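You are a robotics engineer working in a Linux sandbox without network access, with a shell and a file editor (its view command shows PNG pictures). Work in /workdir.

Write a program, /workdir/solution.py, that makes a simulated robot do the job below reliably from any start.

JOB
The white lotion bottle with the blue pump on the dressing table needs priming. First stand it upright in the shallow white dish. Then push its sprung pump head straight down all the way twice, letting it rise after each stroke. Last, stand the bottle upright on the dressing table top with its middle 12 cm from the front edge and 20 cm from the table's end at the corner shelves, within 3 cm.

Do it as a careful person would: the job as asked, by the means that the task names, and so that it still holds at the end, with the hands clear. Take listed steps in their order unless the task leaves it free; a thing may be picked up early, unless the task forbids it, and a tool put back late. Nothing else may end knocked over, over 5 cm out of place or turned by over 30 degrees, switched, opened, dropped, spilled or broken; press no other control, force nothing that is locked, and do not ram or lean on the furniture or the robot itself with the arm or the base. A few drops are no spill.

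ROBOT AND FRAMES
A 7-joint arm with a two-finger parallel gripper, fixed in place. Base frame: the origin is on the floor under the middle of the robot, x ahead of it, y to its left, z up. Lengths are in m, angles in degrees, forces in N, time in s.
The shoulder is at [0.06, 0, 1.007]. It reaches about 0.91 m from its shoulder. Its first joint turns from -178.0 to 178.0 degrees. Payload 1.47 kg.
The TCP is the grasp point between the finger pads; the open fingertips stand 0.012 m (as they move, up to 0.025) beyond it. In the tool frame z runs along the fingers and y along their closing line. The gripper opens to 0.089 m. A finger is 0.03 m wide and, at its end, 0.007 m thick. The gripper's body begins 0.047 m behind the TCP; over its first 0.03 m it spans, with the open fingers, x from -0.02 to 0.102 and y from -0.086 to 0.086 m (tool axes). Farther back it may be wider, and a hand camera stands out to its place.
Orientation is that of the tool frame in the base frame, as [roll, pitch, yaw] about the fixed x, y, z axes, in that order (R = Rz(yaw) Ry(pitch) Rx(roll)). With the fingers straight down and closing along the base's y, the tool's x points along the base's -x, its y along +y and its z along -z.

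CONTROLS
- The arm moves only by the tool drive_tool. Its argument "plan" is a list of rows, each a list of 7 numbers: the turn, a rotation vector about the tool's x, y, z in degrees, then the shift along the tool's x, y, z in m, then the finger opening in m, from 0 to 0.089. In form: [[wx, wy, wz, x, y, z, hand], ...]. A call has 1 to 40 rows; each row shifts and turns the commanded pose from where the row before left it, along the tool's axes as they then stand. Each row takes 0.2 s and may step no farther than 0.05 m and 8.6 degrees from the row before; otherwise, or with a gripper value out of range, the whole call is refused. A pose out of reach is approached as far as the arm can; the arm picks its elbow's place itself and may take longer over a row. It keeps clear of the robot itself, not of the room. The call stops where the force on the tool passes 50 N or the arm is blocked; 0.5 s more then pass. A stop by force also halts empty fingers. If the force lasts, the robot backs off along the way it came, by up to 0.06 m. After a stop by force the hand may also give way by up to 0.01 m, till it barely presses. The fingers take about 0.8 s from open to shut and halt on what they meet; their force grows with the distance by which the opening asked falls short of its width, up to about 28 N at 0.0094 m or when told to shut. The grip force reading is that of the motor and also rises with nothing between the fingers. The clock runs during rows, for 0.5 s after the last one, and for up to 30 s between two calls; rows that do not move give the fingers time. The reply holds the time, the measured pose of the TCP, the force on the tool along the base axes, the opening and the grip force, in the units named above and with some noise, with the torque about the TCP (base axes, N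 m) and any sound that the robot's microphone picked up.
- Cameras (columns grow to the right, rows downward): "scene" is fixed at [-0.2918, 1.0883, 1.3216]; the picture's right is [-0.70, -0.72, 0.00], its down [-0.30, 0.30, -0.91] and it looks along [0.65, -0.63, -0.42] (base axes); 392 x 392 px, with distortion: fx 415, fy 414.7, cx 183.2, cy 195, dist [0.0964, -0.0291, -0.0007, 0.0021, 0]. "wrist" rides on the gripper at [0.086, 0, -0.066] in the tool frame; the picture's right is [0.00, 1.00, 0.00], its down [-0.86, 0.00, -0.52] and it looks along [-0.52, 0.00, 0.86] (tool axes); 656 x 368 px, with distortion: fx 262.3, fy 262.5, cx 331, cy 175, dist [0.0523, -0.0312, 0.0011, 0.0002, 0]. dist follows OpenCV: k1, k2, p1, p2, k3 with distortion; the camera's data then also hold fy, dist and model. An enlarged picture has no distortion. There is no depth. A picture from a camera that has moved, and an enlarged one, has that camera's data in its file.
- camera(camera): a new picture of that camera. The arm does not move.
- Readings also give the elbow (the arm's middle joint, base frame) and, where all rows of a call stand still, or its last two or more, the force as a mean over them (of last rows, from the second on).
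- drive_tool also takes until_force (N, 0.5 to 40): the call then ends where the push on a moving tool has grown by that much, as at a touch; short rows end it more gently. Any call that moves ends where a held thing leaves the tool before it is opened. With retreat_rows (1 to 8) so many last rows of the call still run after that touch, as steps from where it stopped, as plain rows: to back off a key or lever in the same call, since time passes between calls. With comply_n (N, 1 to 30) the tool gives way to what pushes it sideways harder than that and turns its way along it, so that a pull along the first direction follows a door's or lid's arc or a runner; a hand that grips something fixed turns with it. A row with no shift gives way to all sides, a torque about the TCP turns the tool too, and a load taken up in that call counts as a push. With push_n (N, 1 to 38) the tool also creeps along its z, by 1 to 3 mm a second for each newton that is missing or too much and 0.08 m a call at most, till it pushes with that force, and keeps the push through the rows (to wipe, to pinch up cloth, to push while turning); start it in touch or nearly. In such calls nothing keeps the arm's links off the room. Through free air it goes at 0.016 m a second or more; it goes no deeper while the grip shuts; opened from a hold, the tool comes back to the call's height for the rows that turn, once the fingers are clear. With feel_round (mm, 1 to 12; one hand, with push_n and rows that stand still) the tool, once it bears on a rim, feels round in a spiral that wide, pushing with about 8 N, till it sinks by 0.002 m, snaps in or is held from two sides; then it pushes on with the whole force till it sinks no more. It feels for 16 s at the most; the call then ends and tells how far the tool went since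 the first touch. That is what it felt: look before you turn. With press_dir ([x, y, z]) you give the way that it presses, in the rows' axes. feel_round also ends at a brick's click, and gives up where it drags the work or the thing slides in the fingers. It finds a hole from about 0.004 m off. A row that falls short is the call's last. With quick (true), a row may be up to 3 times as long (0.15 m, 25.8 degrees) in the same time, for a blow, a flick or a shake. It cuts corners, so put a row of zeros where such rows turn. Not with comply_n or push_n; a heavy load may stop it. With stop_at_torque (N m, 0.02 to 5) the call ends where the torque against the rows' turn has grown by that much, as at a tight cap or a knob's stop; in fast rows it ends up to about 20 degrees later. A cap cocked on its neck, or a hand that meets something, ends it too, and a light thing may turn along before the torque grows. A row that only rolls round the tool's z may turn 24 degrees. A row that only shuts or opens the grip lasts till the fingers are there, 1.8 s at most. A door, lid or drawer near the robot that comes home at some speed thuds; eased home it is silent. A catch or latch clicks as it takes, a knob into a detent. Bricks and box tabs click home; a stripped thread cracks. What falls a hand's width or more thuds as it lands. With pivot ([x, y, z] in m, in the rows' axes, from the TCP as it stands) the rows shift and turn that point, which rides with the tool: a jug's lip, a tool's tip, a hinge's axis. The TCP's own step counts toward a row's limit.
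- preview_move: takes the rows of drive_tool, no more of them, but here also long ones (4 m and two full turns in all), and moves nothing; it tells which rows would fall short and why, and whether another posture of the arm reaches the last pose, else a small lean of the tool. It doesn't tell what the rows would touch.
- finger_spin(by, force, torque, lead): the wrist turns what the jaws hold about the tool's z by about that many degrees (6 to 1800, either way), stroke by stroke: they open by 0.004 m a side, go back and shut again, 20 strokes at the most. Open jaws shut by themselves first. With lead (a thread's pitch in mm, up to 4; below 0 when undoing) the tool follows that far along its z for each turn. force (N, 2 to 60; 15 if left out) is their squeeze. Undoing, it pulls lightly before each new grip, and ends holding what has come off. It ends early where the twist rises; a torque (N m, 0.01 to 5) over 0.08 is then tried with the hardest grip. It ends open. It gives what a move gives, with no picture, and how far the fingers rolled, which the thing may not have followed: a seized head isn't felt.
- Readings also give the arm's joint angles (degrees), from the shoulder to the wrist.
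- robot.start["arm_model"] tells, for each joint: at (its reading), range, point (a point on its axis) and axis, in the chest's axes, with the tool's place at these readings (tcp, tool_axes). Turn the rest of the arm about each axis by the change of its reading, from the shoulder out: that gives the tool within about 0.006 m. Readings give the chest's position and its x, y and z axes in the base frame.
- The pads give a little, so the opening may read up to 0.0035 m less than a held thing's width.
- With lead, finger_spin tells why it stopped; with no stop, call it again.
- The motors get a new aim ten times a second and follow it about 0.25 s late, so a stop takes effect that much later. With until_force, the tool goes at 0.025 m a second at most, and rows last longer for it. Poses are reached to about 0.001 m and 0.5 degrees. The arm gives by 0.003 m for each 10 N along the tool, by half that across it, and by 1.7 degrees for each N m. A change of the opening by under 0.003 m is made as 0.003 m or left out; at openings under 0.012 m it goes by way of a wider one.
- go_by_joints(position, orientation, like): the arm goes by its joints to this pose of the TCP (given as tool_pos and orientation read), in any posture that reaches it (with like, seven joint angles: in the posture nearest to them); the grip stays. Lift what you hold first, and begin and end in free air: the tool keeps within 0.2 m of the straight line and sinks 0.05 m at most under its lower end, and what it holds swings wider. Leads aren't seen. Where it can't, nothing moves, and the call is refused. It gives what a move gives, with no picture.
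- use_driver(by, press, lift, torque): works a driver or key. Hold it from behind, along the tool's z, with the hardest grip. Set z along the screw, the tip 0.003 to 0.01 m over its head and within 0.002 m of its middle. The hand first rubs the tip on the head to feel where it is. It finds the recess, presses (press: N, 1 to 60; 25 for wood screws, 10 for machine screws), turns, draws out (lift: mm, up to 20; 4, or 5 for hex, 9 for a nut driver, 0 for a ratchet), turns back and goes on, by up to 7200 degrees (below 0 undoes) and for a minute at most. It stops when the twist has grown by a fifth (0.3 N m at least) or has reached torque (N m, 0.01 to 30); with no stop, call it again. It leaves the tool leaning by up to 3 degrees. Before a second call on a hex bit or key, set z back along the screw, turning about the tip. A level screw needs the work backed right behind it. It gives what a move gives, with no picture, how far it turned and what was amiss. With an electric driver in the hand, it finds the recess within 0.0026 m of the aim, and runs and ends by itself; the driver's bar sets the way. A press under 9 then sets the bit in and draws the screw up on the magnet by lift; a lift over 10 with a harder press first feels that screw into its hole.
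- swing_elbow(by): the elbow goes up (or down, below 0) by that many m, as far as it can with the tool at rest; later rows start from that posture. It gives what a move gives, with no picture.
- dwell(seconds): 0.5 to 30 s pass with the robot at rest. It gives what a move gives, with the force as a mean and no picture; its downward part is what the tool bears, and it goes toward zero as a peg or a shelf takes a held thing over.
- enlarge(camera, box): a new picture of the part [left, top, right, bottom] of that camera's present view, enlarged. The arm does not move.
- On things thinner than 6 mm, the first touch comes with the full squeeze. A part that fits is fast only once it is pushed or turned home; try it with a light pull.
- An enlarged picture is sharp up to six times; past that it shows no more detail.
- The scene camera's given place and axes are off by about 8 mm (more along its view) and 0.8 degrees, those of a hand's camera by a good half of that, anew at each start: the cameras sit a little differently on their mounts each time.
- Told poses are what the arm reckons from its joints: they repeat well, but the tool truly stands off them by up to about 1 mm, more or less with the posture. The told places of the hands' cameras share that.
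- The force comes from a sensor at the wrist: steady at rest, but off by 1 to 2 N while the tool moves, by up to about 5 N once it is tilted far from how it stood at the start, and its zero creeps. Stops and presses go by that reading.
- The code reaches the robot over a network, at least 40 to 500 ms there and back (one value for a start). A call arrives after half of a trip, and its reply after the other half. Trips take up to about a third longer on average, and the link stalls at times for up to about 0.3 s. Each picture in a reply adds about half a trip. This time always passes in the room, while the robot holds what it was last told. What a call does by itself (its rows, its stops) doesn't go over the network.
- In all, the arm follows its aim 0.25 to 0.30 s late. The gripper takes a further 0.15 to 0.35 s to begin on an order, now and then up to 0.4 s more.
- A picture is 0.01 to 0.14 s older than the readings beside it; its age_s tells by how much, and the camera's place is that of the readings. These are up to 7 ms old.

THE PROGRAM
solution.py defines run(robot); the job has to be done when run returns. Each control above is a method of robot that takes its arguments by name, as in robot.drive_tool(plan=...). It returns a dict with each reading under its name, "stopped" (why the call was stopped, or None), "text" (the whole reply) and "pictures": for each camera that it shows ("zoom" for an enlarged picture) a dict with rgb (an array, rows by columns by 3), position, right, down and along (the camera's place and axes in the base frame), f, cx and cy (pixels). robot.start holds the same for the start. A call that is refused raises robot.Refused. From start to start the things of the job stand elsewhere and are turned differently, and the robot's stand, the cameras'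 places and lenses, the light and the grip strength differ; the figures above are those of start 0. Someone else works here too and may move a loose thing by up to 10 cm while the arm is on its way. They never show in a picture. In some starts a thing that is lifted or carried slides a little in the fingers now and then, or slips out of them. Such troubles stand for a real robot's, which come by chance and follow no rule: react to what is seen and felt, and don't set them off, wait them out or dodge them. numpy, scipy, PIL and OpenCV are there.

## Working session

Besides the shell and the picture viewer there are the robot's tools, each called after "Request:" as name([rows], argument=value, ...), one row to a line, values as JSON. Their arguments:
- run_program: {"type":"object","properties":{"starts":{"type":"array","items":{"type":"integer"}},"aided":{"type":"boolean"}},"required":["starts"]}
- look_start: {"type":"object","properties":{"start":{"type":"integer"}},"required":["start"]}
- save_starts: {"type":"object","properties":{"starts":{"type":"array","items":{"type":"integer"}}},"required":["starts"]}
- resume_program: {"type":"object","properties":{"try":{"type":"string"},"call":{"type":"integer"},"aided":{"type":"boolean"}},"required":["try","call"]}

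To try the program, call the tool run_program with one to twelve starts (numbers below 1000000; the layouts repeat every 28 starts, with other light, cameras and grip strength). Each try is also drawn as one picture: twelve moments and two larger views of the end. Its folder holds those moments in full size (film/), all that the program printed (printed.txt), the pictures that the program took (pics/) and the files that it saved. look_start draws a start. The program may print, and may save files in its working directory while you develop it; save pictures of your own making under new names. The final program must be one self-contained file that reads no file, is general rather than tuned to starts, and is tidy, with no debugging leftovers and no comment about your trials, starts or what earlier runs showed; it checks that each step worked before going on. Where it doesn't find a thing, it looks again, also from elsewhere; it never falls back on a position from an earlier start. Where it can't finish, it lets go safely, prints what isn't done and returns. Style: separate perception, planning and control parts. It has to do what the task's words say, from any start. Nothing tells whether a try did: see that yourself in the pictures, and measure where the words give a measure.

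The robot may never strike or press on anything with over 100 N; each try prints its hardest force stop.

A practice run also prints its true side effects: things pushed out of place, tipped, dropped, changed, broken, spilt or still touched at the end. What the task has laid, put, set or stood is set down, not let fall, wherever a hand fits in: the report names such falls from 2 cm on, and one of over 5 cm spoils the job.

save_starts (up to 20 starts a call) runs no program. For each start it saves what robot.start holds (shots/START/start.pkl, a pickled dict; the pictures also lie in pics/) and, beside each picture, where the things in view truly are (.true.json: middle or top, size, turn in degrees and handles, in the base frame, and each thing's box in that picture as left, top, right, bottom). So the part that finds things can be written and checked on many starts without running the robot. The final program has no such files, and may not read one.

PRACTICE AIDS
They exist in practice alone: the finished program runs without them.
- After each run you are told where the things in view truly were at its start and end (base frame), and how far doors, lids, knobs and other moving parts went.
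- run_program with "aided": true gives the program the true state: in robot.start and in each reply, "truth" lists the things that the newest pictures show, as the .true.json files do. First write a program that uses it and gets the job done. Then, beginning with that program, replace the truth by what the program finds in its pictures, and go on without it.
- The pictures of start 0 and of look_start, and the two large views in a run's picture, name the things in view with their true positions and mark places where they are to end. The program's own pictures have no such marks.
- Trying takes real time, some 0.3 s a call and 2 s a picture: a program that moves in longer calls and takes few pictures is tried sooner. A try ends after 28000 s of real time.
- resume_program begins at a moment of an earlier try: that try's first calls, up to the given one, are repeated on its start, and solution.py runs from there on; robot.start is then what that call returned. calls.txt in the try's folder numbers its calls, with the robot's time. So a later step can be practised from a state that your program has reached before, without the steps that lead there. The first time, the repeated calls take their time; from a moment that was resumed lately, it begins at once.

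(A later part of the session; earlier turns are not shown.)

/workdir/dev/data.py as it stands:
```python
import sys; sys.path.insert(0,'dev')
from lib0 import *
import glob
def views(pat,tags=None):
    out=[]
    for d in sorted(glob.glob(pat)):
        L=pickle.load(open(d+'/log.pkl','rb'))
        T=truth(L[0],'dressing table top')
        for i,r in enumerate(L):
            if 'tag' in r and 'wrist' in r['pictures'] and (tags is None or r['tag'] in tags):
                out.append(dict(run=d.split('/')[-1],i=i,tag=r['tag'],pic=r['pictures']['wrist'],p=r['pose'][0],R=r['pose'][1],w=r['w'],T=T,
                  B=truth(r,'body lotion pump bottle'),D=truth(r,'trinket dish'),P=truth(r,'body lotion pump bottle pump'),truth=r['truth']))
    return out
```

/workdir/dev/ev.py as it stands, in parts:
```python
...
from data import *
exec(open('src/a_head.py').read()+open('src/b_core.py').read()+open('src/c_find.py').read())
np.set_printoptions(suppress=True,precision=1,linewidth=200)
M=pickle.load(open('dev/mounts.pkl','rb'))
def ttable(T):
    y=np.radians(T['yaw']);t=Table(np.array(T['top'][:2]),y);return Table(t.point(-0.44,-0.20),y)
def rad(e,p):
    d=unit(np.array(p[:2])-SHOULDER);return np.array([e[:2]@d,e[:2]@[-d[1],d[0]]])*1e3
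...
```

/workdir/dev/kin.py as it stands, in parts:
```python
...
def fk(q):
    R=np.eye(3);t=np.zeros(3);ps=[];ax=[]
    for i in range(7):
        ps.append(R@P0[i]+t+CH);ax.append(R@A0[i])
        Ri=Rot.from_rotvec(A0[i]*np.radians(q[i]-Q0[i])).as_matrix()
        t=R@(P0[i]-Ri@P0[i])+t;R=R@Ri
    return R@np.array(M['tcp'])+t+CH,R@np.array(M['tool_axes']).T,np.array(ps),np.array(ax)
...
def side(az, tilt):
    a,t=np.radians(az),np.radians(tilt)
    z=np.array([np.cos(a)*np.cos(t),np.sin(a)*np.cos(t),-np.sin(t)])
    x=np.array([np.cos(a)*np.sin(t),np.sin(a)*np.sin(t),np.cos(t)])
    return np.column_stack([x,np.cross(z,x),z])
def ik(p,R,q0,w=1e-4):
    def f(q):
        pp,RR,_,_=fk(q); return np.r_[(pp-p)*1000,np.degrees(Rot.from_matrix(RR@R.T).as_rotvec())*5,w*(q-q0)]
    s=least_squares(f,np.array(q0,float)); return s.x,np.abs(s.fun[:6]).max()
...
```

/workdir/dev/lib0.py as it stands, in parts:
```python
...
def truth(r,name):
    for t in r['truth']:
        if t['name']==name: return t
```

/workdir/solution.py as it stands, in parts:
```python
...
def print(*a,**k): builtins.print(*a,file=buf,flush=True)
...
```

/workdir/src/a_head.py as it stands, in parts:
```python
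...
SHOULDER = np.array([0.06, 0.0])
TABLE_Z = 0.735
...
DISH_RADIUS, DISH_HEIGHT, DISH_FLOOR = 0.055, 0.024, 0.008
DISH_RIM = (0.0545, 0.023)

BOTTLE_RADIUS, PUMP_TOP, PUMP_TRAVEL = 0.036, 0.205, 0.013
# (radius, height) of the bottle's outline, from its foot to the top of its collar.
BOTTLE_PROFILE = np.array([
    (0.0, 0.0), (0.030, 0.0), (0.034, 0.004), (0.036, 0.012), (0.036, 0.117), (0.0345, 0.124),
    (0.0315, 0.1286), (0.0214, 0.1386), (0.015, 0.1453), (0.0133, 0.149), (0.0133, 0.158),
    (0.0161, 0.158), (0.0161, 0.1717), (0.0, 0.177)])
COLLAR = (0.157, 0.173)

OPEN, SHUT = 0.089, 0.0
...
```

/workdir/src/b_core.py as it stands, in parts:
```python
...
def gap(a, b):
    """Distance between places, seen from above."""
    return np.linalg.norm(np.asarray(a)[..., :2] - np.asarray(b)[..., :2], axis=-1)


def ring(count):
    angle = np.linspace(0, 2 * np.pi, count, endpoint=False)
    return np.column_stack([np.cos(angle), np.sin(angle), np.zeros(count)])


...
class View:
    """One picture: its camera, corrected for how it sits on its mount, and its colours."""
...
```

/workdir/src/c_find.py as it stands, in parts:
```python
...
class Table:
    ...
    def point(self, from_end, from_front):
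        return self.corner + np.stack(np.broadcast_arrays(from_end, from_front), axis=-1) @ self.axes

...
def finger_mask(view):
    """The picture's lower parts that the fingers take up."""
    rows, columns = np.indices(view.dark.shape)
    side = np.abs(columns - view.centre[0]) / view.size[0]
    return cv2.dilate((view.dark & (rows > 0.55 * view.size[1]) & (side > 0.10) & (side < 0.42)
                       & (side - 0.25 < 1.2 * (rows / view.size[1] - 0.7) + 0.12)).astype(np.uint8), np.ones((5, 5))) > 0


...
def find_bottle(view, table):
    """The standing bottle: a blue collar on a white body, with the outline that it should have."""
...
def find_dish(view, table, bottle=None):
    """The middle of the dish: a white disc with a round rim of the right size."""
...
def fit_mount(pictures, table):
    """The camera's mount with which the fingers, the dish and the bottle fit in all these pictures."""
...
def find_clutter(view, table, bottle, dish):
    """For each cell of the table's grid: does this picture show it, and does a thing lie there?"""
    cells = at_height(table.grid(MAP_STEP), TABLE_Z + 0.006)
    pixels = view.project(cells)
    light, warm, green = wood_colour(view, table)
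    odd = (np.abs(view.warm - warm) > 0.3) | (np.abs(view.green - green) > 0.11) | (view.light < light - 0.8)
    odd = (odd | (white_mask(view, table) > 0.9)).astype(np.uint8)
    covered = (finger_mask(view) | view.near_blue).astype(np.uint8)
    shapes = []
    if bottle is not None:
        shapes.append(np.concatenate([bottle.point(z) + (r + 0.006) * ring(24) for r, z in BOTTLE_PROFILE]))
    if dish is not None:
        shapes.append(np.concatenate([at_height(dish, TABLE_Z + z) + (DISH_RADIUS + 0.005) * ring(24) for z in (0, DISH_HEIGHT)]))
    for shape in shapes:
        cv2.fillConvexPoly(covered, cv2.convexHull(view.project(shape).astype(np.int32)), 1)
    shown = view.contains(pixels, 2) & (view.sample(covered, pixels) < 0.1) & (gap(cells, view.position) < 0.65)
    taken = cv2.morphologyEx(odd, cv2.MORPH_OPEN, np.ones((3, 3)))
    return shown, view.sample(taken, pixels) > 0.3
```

View /workdir/dev/m.png

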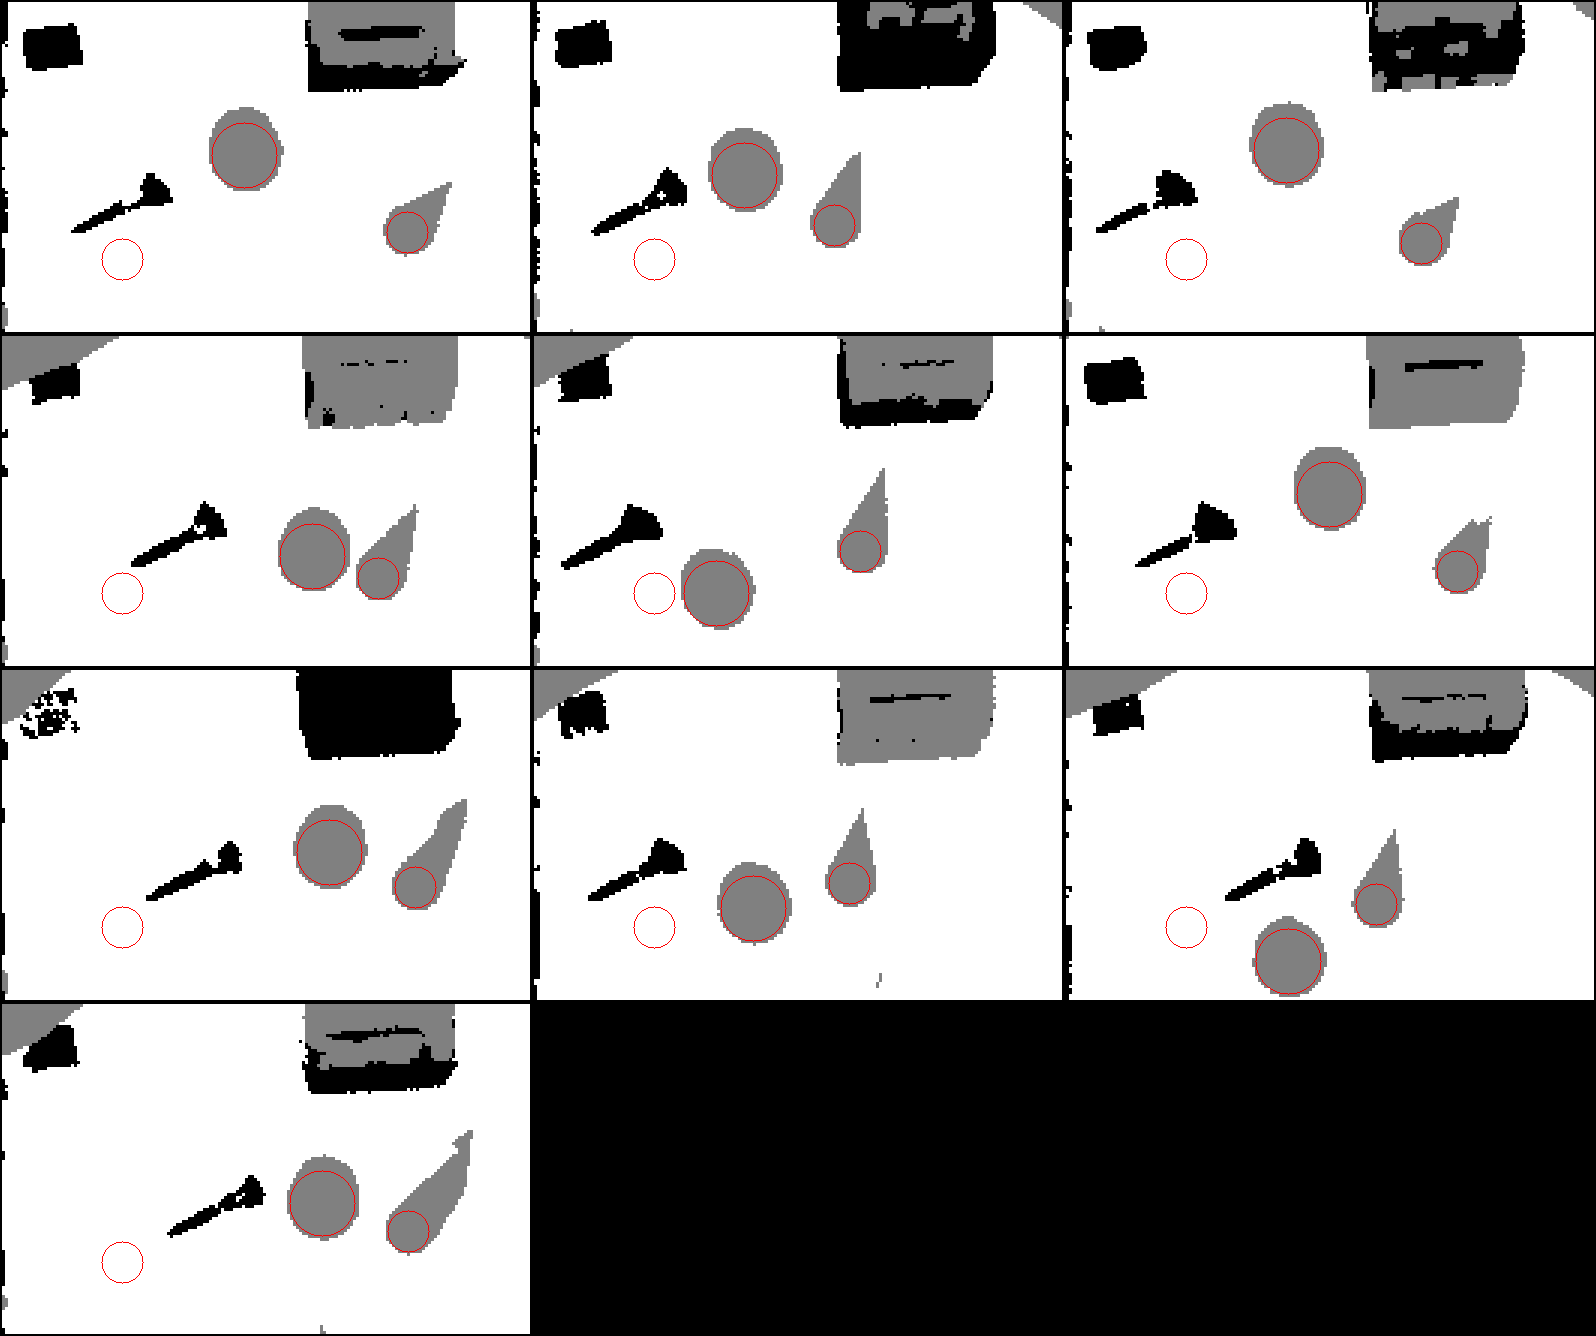

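```bash
cd /workdir && python3 - <<'E'
s=open('src/c_find.py').read()
s=s.replace("covered = (finger_mask(view) | view.near_blue).astype(np.uint8)","covered = finger_mask(view).astype(np.uint8)")
s=s.replace('''for r, z in BOTTLE_PROFILE]))
''','''for r, z in BOTTLE_PROFILE]))
        shapes.append(np.concatenate([bottle.point(z) + NOZZLE_LENGTH * ring(24) for z in (0.18, PUMP_TOP)]))
''')
open('src/c_find.py','w').write(s)
s=open('src/a_head.py').read()
s=s.replace("BOTTLE_RADIUS, PUMP_TOP, PUMP_TRAVEL = 0.036, 0.205, 0.013","BOTTLE_RADIUS, PUMP_TOP, PUMP_TRAVEL, NOZZLE_LENGTH = 0.036, 0.205, 0.013, 0.045").replace("COLLAR = (0.157, 0.173)\n","")
open('src/a_head.py','w').write(s)
E
cat > dev/ev2.py <<'E'
import sys; sys.path.insert(0,'dev')
import ev
from ev import *
for rim in ((0.0545,0.023),(0.055,0.023),(0.055,0.022),(0.0548,0.0235)):
  ev.DISH_RIM=rim;o=[]
  for run in sorted(M):
    V=views('runs/'+run);tag={}
    for v in V: tag.setdefault(v['tag'],v)
    T=ttable(V[0]['T']);m=fit_mount([tag[k]['pic'] for k in('first','survey','goal','dish','bottle')],T)
    v=tag['dish'];d=find_dish(View(v['pic'],m),T);v2=tag['bottle'];b=find_bottle(View(v2['pic'],m),T)
    o.append(np.r_[rad(d-v['D']['centre'][:2],d),rad(b.foot-v2['B']['centre'],b.foot),(b.foot[2]-TABLE_Z)*1e3,np.degrees(m-M[run])[0]*10])
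  print(rim,np.mean(o,0),np.std(o,0))
import json
R=[]
for s in range(28):
    J=json.load(open(f'shots/{s}/pics/000_scene.true.json'));J=J if isinstance(J,list) else J.get('things',J)
    R.append([gap(t['centre'],SHOULDER) if t else np.nan for t in (truth({'truth':J},'trinket dish'),truth({'truth':J},'body lotion pump bottle'))])
print(np.nanmin(R,0)*1e3,np.nanmax(R,0)*1e3)
E
python3 dev/ev2.py; cat dev/kin.py; python3 -c "
import pickle;s=pickle.load(open('/workdir/shots/0/start.pkl','rb'));print([j['range'] for j in s['arm_model']['joints']] if 'joints' in s['arm_model'] else s['arm_model']);print(s.keys())"
```

```text
(0.0545, 0.023) [ 1.2 -0.3 -0.5  0.1  0.   1.1] [0.8 0.7 0.6 0.8 0.4 0.5]
(0.055, 0.023) [ 1.9 -0.3 -0.2  0.1  0.2  1.8] [0.8 0.7 0.6 0.8 0.4 0.6]
(0.055, 0.022) [ 2.3 -0.3 -0.3  0.1  0.1  1.5] [0.7 0.7 0.5 0.8 0.4 0.7]
(0.0548, 0.0235) [ 1.4 -0.3 -0.3  0.1  0.2  1.7] [0.8 0.7 0.6 0.8 0.4 0.6]
[612.6 693.2] [860.2 828.3]
import sys; sys.path.insert(0,'dev')
from lib0 import *
from scipy.optimize import least_squares, minimize
M=pickle.load(open('shots/0/start.pkl','rb'))['arm_model']
P0=np.array(M['point']);A0=np.array(M['axis']);A0/=np.linalg.norm(A0,axis=1)[:,None];Q0=np.array(M['at']);CH=np.array([0,0,1.007])
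def fk(q):
    R=np.eye(3);t=np.zeros(3);ps=[];ax=[]
    for i in range(7):
        ps.append(R@P0[i]+t+CH);ax.append(R@A0[i])
        Ri=Rot.from_rotvec(A0[i]*np.radians(q[i]-Q0[i])).as_matrix()
        t=R@(P0[i]-Ri@P0[i])+t;R=R@Ri
    return R@np.array(M['tcp'])+t+CH,R@np.array(M['tool_axes']).T,np.array(ps),np.array(ax)
def jac(q,pt=None):
    p,R,ps,ax=fk(q); p=p if pt is None else p+R@pt
    return np.vstack([np.cross(ax,p-ps).T,ax.T])
def side(az, tilt):
    a,t=np.radians(az),np.radians(tilt)
    z=np.array([np.cos(a)*np.cos(t),np.sin(a)*np.cos(t),-np.sin(t)])
    x=np.array([np.cos(a)*np.sin(t),np.sin(a)*np.sin(t),np.cos(t)])
    return np.column_stack([x,np.cross(z,x),z])
def ik(p,R,q0,w=1e-4):
    def f(q):
        pp,RR,_,_=fk(q); return np.r_[(pp-p)*1000,np.degrees(Rot.from_matrix(RR@R.T).as_rotvec())*5,w*(q-q0)]
    s=least_squares(f,np.array(q0,float)); return s.x,np.abs(s.fun[:6]).max()
if __name__=='__main__':
    for run,i,cp,i0 in (('005_start12',114,[0.6275,0.4769,0.932],36),('006_start1',36,[0.6197,0.6122,0.921],30)):
        L=pickle.load(open(f'runs/{run}/log.pkl','rb'));r=L[i]
        q=np.array(r['joint angles']);p,R,ps,ax=fk(q);print(p,r['tool_pos'],np.round(rpy(R),1),r['orientation'])
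        qc,e=ik(np.array(cp)+p-r['tool_pos'],Rof(L[i0]),q,1e-2)
        F=np.array(r['contact_force'])-L[i0]['contact_force'];Mo=np.array(r['moment'])-L[i0]['moment']
        tau=jac(q).T@np.r_[F,Mo]
        print('dq',np.round(q-qc,2),'tau',np.round(tau,2),'k',np.round(tau/np.radians(q-qc)))
        print(np.round(ps,3))
{'at': [63.65, -39.87, -20.33, 112.4, -13.36, 105.23, -135.8], 'range': [[-175.0, 175.0], [-116.0, 118.0], [-175.0, 175.0], [-3.0, 181.0], [-175.0, 175.0], [-95.0, 178.0], [-175.0, 175.0]], 'point': [[0.06, 0.0, 0.0], [0.06, 0.0, 0.0], [-0.0234, -0.1683, 0.2249], [0.0098, -0.1426, 0.2564], [0.2449, 0.0611, 0.4193], [0.2449, 0.0611, 0.4193], [0.2994, 0.1142, 0.3224]], 'axis': [[0.0, 0.0, 1.0], [-0.8961, 0.4438, 0.0], [-0.2845, -0.5745, 0.7675], [-0.722, 0.6551, 0.2227], [0.6916, 0.6726, 0.2633], [-0.6972, 0.7169, -0.0001], [0.0005, 0.0003, -1.0]], 'slides': [False, False, False, False, False, False, False], 'tcp': [0.2995, 0.1142, 0.1726], 'tool_axes': [[-1.0, 0.0, -0.0005], [0.0, 1.0, 0.0003], [0.0005, 0.0003, -1.0]]}
dict_keys(['stopped', 'text', 't', 'tool_pos', 'orientation', 'contact_force', 'moment', 'grip_width', 'grip_force', 'joint angles', 'elbow', 'chest position', 'chest axes', 'pictures', 'arm_model'])
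```

```bash
cd /workdir && sed -i 's/DISH_RIM = (0.0545, 0.023)/DISH_RIM = (0.054, 0.0232)/' src/a_head.py && python3 - <<'E'
import sys; sys.path.insert(0,'dev')
from kin import *
np.set_printoptions(suppress=True,precision=1,linewidth=200)
for h,t in ((0.09,15),(0.12,15),(0.15,15),(0.27,15),(0.38,20),(0.40,15)):
  q=np.array([0,50,0,120,0,-60,0.])
  for r in (0.62,0.54,0.50,0.46,0.42,0.38):
    q,e=ik(np.array([0.06+r,0,0.735+h]),side(0,t),q); p,R,ps,ax=fk(q); print(h,r,q[[1,3,5]],round(e,2),'wrist',ps[4][[0,2]]*100,'elbow',ps[3][[0,2]]*100)
E
```

```text
0.09 0.62 [ 50.8 125.1 -70.9] 0.0 wrist [42.2 81.5] elbow [ 32.  115.2]
0.09 0.54 [ 47.7 140.1 -82.9] 0.0 wrist [34.2 81.5] elbow [ 31.2 116.5]
0.09 0.5 [ 47.4 146.8 -89.3] 0.0 wrist [30.2 81.5] elbow [ 31.1 116.6]
0.09 0.46 [ 48.3 152.9 -96.2] 0.0 wrist [26.2 81.5] elbow [ 31.4 116.3]
0.09 0.42 [  50.5  158.4 -103.9] 0.0 wrist [22.2 81.5] elbow [ 32.  115.3]
0.09 0.38 [  54.5  163.  -112.5] 0.0 wrist [18.2 81.5] elbow [ 32.9 113.4]
0.12 0.62 [ 45.1 128.1 -68.2] 0.0 wrist [42.2 84.5] elbow [ 30.5 117.6]
0.12 0.54 [ 41.2 143.5 -79.6] 0.0 wrist [34.2 84.5] elbow [ 29.2 119.3]
0.12 0.5 [ 40.3 150.4 -85.7] 0.0 wrist [30.2 84.5] elbow [ 29.  119.6]
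0.12 0.46 [ 40.6 156.8 -92.4] 0.0 wrist [26.2 84.5] elbow [ 29.  119.5]
0.12 0.42 [ 42.2 162.7 -99.9] 0.0 wrist [22.2 84.5] elbow [ 29.6 118.9]
0.12 0.38 [  45.8  167.8 -108.5] 0.0 wrist [18.2 84.5] elbow [ 30.7 117.4]
0.15 0.62 [ 39.5 130.6 -65.1] 0.0 wrist [42.2 87.5] elbow [ 28.7 120. ]
0.15 0.54 [ 34.4 146.3 -75.8] 0.0 wrist [34.2 87.5] elbow [ 26.9 121.9]
0.15 0.5 [ 32.9 153.5 -81.4] 0.0 wrist [30.2 87.5] elbow [ 26.3 122.4]
0.15 0.46 [ 32.3 160.3 -87.6] 0.0 wrist [26.2 87.5] elbow [ 26.1 122.7]
0.15 0.42 [ 33.  166.6 -94.6] 0.0 wrist [22.2 87.5] elbow [ 26.4 122.4]
0.15 0.38 [  35.7  172.2 -102.8] 0.0 wrist [18.2 87.5] elbow [ 27.3 121.4]
0.27 0.62 [ 18.2 135.6 -48.9] 0.0 wrist [42.2 99.5] elbow [ 20.2 126.9]
0.27 0.54 [  7.7 152.2 -54.9] 0.0 wrist [34.2 99.5] elbow [ 15.1 129. ]
0.27 0.5 [  2.2 160.  -57.2] 0.0 wrist [30.2 99.5] elbow [ 12.3 129.8]
0.27 0.46 [ -3.9 167.8 -58.9] 0.0 wrist [26.2 99.5] elbow [  9.2 130.3]
0.27 0.42 [-11.  175.5 -59.5] 0.0 wrist [22.2 99.5] elbow [  5.6 130.5]
0.27 0.38 [-20.4 183.3 -57.9] 0.0 wrist [18.2 99.5] elbow [  0.7 130. ]
0.38 0.62 [  0.6 131.3 -22. ] 0.0 wrist [ 42.2 112.8] elbow [ 11.6 129.9]
0.38 0.54 [-14.4 147.2 -22.8] 0.0 wrist [ 34.2 112.8] elbow [  3.8 130.4]
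0.38 0.5 [-22.9 154.5 -21.6] 0.0 wrist [ 30.2 112.8] elbow [ -0.5 129.7]
0.38 0.46 [-32.5 161.3 -18.8] 0.0 wrist [ 26.2 112.8] elbow [ -5.3 128.2]
0.38 0.42 [-43.9 167.8 -13.9] 0.0 wrist [ 22.2 112.8] elbow [-10.5 125.4]
0.38 0.38 [-57.8 173.6  -5.9] 0.0 wrist [ 18.2 112.8] elbow [-16.  120.8]
0.4 0.62 [  0.8 131.6 -27.4] 0.0 wrist [ 42.2 112.5] elbow [ 11.7 129.9]
0.4 0.54 [-14.1 147.4 -28.3] 0.0 wrist [ 34.2 112.5] elbow [  4.  130.4]
0.4 0.5 [-22.6 154.7 -27.1] 0.0 wrist [ 30.2 112.5] elbow [ -0.4 129.8]
0.4 0.46 [-32.2 161.6 -24.4] 0.0 wrist [ 26.2 112.5] elbow [ -5.2 128.3]
0.4 0.42 [-43.7 168.1 -19.4] 0.0 wrist [ 22.2 112.5] elbow [-10.4 125.5]
0.4 0.38 [-57.6 174.  -11.4] 0.0 wrist [ 18.2 112.5] elbow [-15.9 120.8]
```

```bash
cd /workdir && for s in 1 3 5 7; do cat runs/009_start$s/printed.txt | grep stroke; sed -n '34,37p' runs/009_start$s/log.txt | sed 's/ q \[[^]]*\]//' | cut -c1-330; done; grep -h stroke runs/009_start*/printed.txt | cut -c1-60
```

```text
stroke f1 8.1 d1 0.0047 fe 32.8 depth 0.0169 pitch -79.7 stopped in row 17: the force on the tool chan
stroke f1 8.3 d1 0.0047 fe 33.4 depth 0.0167 pitch -79.5 stopped in row 17: the force on the tool chan
34 go[0.6213 0.615  0.977 ] t 39.2 [0.6202, 0.6134, 0.9773] [-179.7, -75.1, 47.3] F [0.2, -0.9, 0.6] M [-0.03, 0.04, 0.1] w 0.0 23.0 None ['mean force: [0.68, -0.38, 0.59]']
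35 go[0.6206 0.6143 0.954 ] t 41.4 [0.6204, 0.6135, 0.9643] [-179.6, -76.1, 47.2] F [-0.7, -2.0, 8.7] M [0.05, -0.02, 0.11] w 0.0 21.9 None ['mean force: [-0.74, -2.06, 8.72]']
36 go[0.6173 0.6106 0.894 ] t 45.3 [0.6204, 0.6142, 0.9624] [-179.2, -80.8, 46.9] F [-0.6, -2.0, 9.7] M [0.07, -0.06, 0.12] w 0.0 21.9 stopped in row 17: the force on the tool changed by as much as was asked; the commanded pose now lies on the row's line, as far along as the tool got ["stopped in row 17: the force on the tool ch
37 up t 46.9 [0.6203, 0.6143, 0.9821] [-179.4, -79.7, 47.1] F [0.3, -0.7, 0.8] M [-0.06, 0.06, 0.11] w 0.0 22.6 None ['mean force: [0.18, -0.65, 0.8]']
stroke f1 8.2 d1 0.0058 fe 27.9 depth 0.0169 pitch -78.6 stopped in row 13: the force on the tool chan
stroke f1 8.2 d1 0.0056 fe 28.7 depth 0.0169 pitch -78.6 stopped in row 13: the force on the tool chan
34 go[0.6222 0.4572 0.977 ] t 39.7 [0.6209, 0.4564, 0.9767] [179.8, -75.1, 39.6] F [1.2, 1.4, -4.5] M [0.35, -0.45, -0.06] w 0.0 22.5 None ['mean force: [1.79, 1.74, -4.55]']
35 go[0.6215 0.4566 0.954 ] t 42.1 [0.6204, 0.456, 0.9632] [180.0, -76.1, 39.5] F [0.5, 0.6, 3.7] M [0.47, -0.57, -0.05] w 0.0 21.6 None ['mean force: [0.46, 0.52, 3.65]']
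36 go[0.6176 0.4534 0.894 ] t 45.3 [0.621, 0.4571, 0.9616] [-179.3, -79.7, 38.9] F [0.2, -0.1, 4.3] M [0.55, -0.68, -0.01] w 0.0 21.9 stopped in row 13: the force on the tool changed by as much as was asked; the commanded pose now lies on the row's line, as far along as the tool got ["stopped in row 13: the force on the tool cha
37 up t 47.0 [0.6208, 0.4562, 0.9821] [-179.6, -78.6, 39.2] F [1.2, 1.3, -4.9] M [0.41, -0.52, -0.05] w 0.0 22.6 None ['mean force: [1.25, 1.11, -4.81]']
stroke f1 7.8 d1 0.0047 fe 31.8 depth 0.0156 pitch -79.2 stopped in row 16: the force on the tool chan
stroke f1 7.6 d1 0.0046 fe 31.7 depth 0.0161 pitch -79.4 stopped in row 16: the force on the tool chan
34 go[0.6056 0.6198 0.977 ] t 35.2 [0.6053, 0.6185, 0.9772] [-179.6, -74.8, 48.1] F [0.3, 0.1, 0.2] M [-0.02, 0.05, 0.01] w 0.0 18.3 None ['mean force: [0.74, 0.37, 0.0]']
35 go[0.6049 0.619  0.954 ] t 37.4 [0.6051, 0.6182, 0.9643] [-179.8, -75.9, 48.3] F [0.7, 0.0, 8.0] M [0.11, -0.09, 0.0] w 0.0 18.5 None ['mean force: [0.48, -0.18, 8.14]']
36 go[0.6016 0.6153 0.894 ] t 41.1 [0.6052, 0.6181, 0.9626] [-180.0, -80.3, 48.6] F [-0.8, -1.1, 8.2] M [0.14, -0.1, 0.04] w 0.0 18.1 stopped in row 16: the force on the tool changed by as much as was asked; the commanded pose now lies on the row's line, as far along as the tool got ["stopped in row 16: the force on the tool cha
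37 up t 42.7 [0.6051, 0.618, 0.9834] [-179.7, -79.2, 48.2] F [0.4, 0.2, 0.1] M [0.01, 0.03, 0.01] w 0.0 18.1 None ['mean force: [0.29, 0.2, -0.03]']
stroke f1 4.2 d1 0.0110 fe 12.0 depth 0.0160 pitch -75.1 stopped in row 7: the force on the tool chang
stroke f1 5.3 d1 0.0112 fe 13.3 depth 0.0162 pitch -75.0 stopped in row 7: the force on the tool chang
34 cam wrist [('bottle', [0.39, 0.639, 0.823], 0, None), ('t dish', [0.307, 0.676, 0.747], 0, None), ('e pump', [0.382, 0.633, 0.933], None, -0.0)]
35 go[0.3212 0.5057 0.985 ] t 46.3 [0.3207, 0.5061, 0.9848] [180.0, -75.0, 62.8] F [0.3, -0.6, 0.9] M [-0.1, 0.07, 0.07] w 0.0 21.5 None []
36 go[0.3807 0.621  0.977 ] t 48.5 [0.3802, 0.6206, 0.9769] [180.0, -75.0, 62.8] F [0.7, -0.5, 1.1] M [-0.12, 0.1, 0.11] w 0.0 22.5 None ['mean force: [0.68, -0.06, 0.84]']
37 go[0.3802 0.6201 0.954 ] t 50.9 [0.3799, 0.6202, 0.958] [180.0, -75.4, 62.8] F [-0.2, -1.5, 5.3] M [-0.1, 0.07, 0.07] w 0.0 21.8 None ['mean force: [-0.07, -1.36, 5.13]']
stroke f1 8.1 d1 0.0047 fe 32.8 depth 0.0169 pitch -79.7 sto
stroke f1 8.3 d1 0.0047 fe 33.4 depth 0.0167 pitch -79.5 sto
stroke f1 7.1 d1 0.0066 fe 22.7 depth 0.0153 pitch -78.0 sto
stroke f1 7.1 d1 0.0066 fe 22.7 depth 0.0157 pitch -78.1 sto
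stroke f1 3.9 d1 0.0098 fe 12.2 depth 0.0146 pitch -74.8 sto
stroke f1 4.0 d1 0.0099 fe 12.3 depth 0.0144 pitch -76.9 sto
stroke f1 8.2 d1 0.0058 fe 27.9 depth 0.0169 pitch -78.6 sto
stroke f1 8.2 d1 0.0056 fe 28.7 depth 0.0169 pitch -78.6 sto
stroke f1 9.5 d1 0.0051 fe 34.9 depth 0.0158 pitch -78.8 sto
stroke f1 9.8 d1 0.0053 fe 34.7 depth 0.0149 pitch -79.2 sto
stroke f1 7.8 d1 0.0047 fe 31.8 depth 0.0156 pitch -79.2 sto
stroke f1 7.6 d1 0.0046 fe 31.7 depth 0.0161 pitch -79.4 sto
stroke f1 7.3 d1 0.0063 fe 24.0 depth 0.0158 pitch -78.1 sto
stroke f1 7.2 d1 0.0062 fe 24.0 depth 0.0160 pitch -78.1 sto
stroke f1 4.2 d1 0.0110 fe 12.0 depth 0.0160 pitch -75.1 sto
stroke f1 5.3 d1 0.0112 fe 13.3 depth 0.0162 pitch -75.0 sto
stroke f1 9.7 d1 0.0077 fe 25.6 depth 0.0156 pitch -77.8 sto
stroke f1 9.0 d1 0.0068 fe 26.5 depth 0.0151 pitch -77.9 sto
stroke f1 8.8 d1 0.0049 fe 33.9 depth 0.0159 pitch -79.4 sto
stroke f1 8.7 d1 0.0048 fe 34.1 depth 0.0163 pitch -79.5 sto
```

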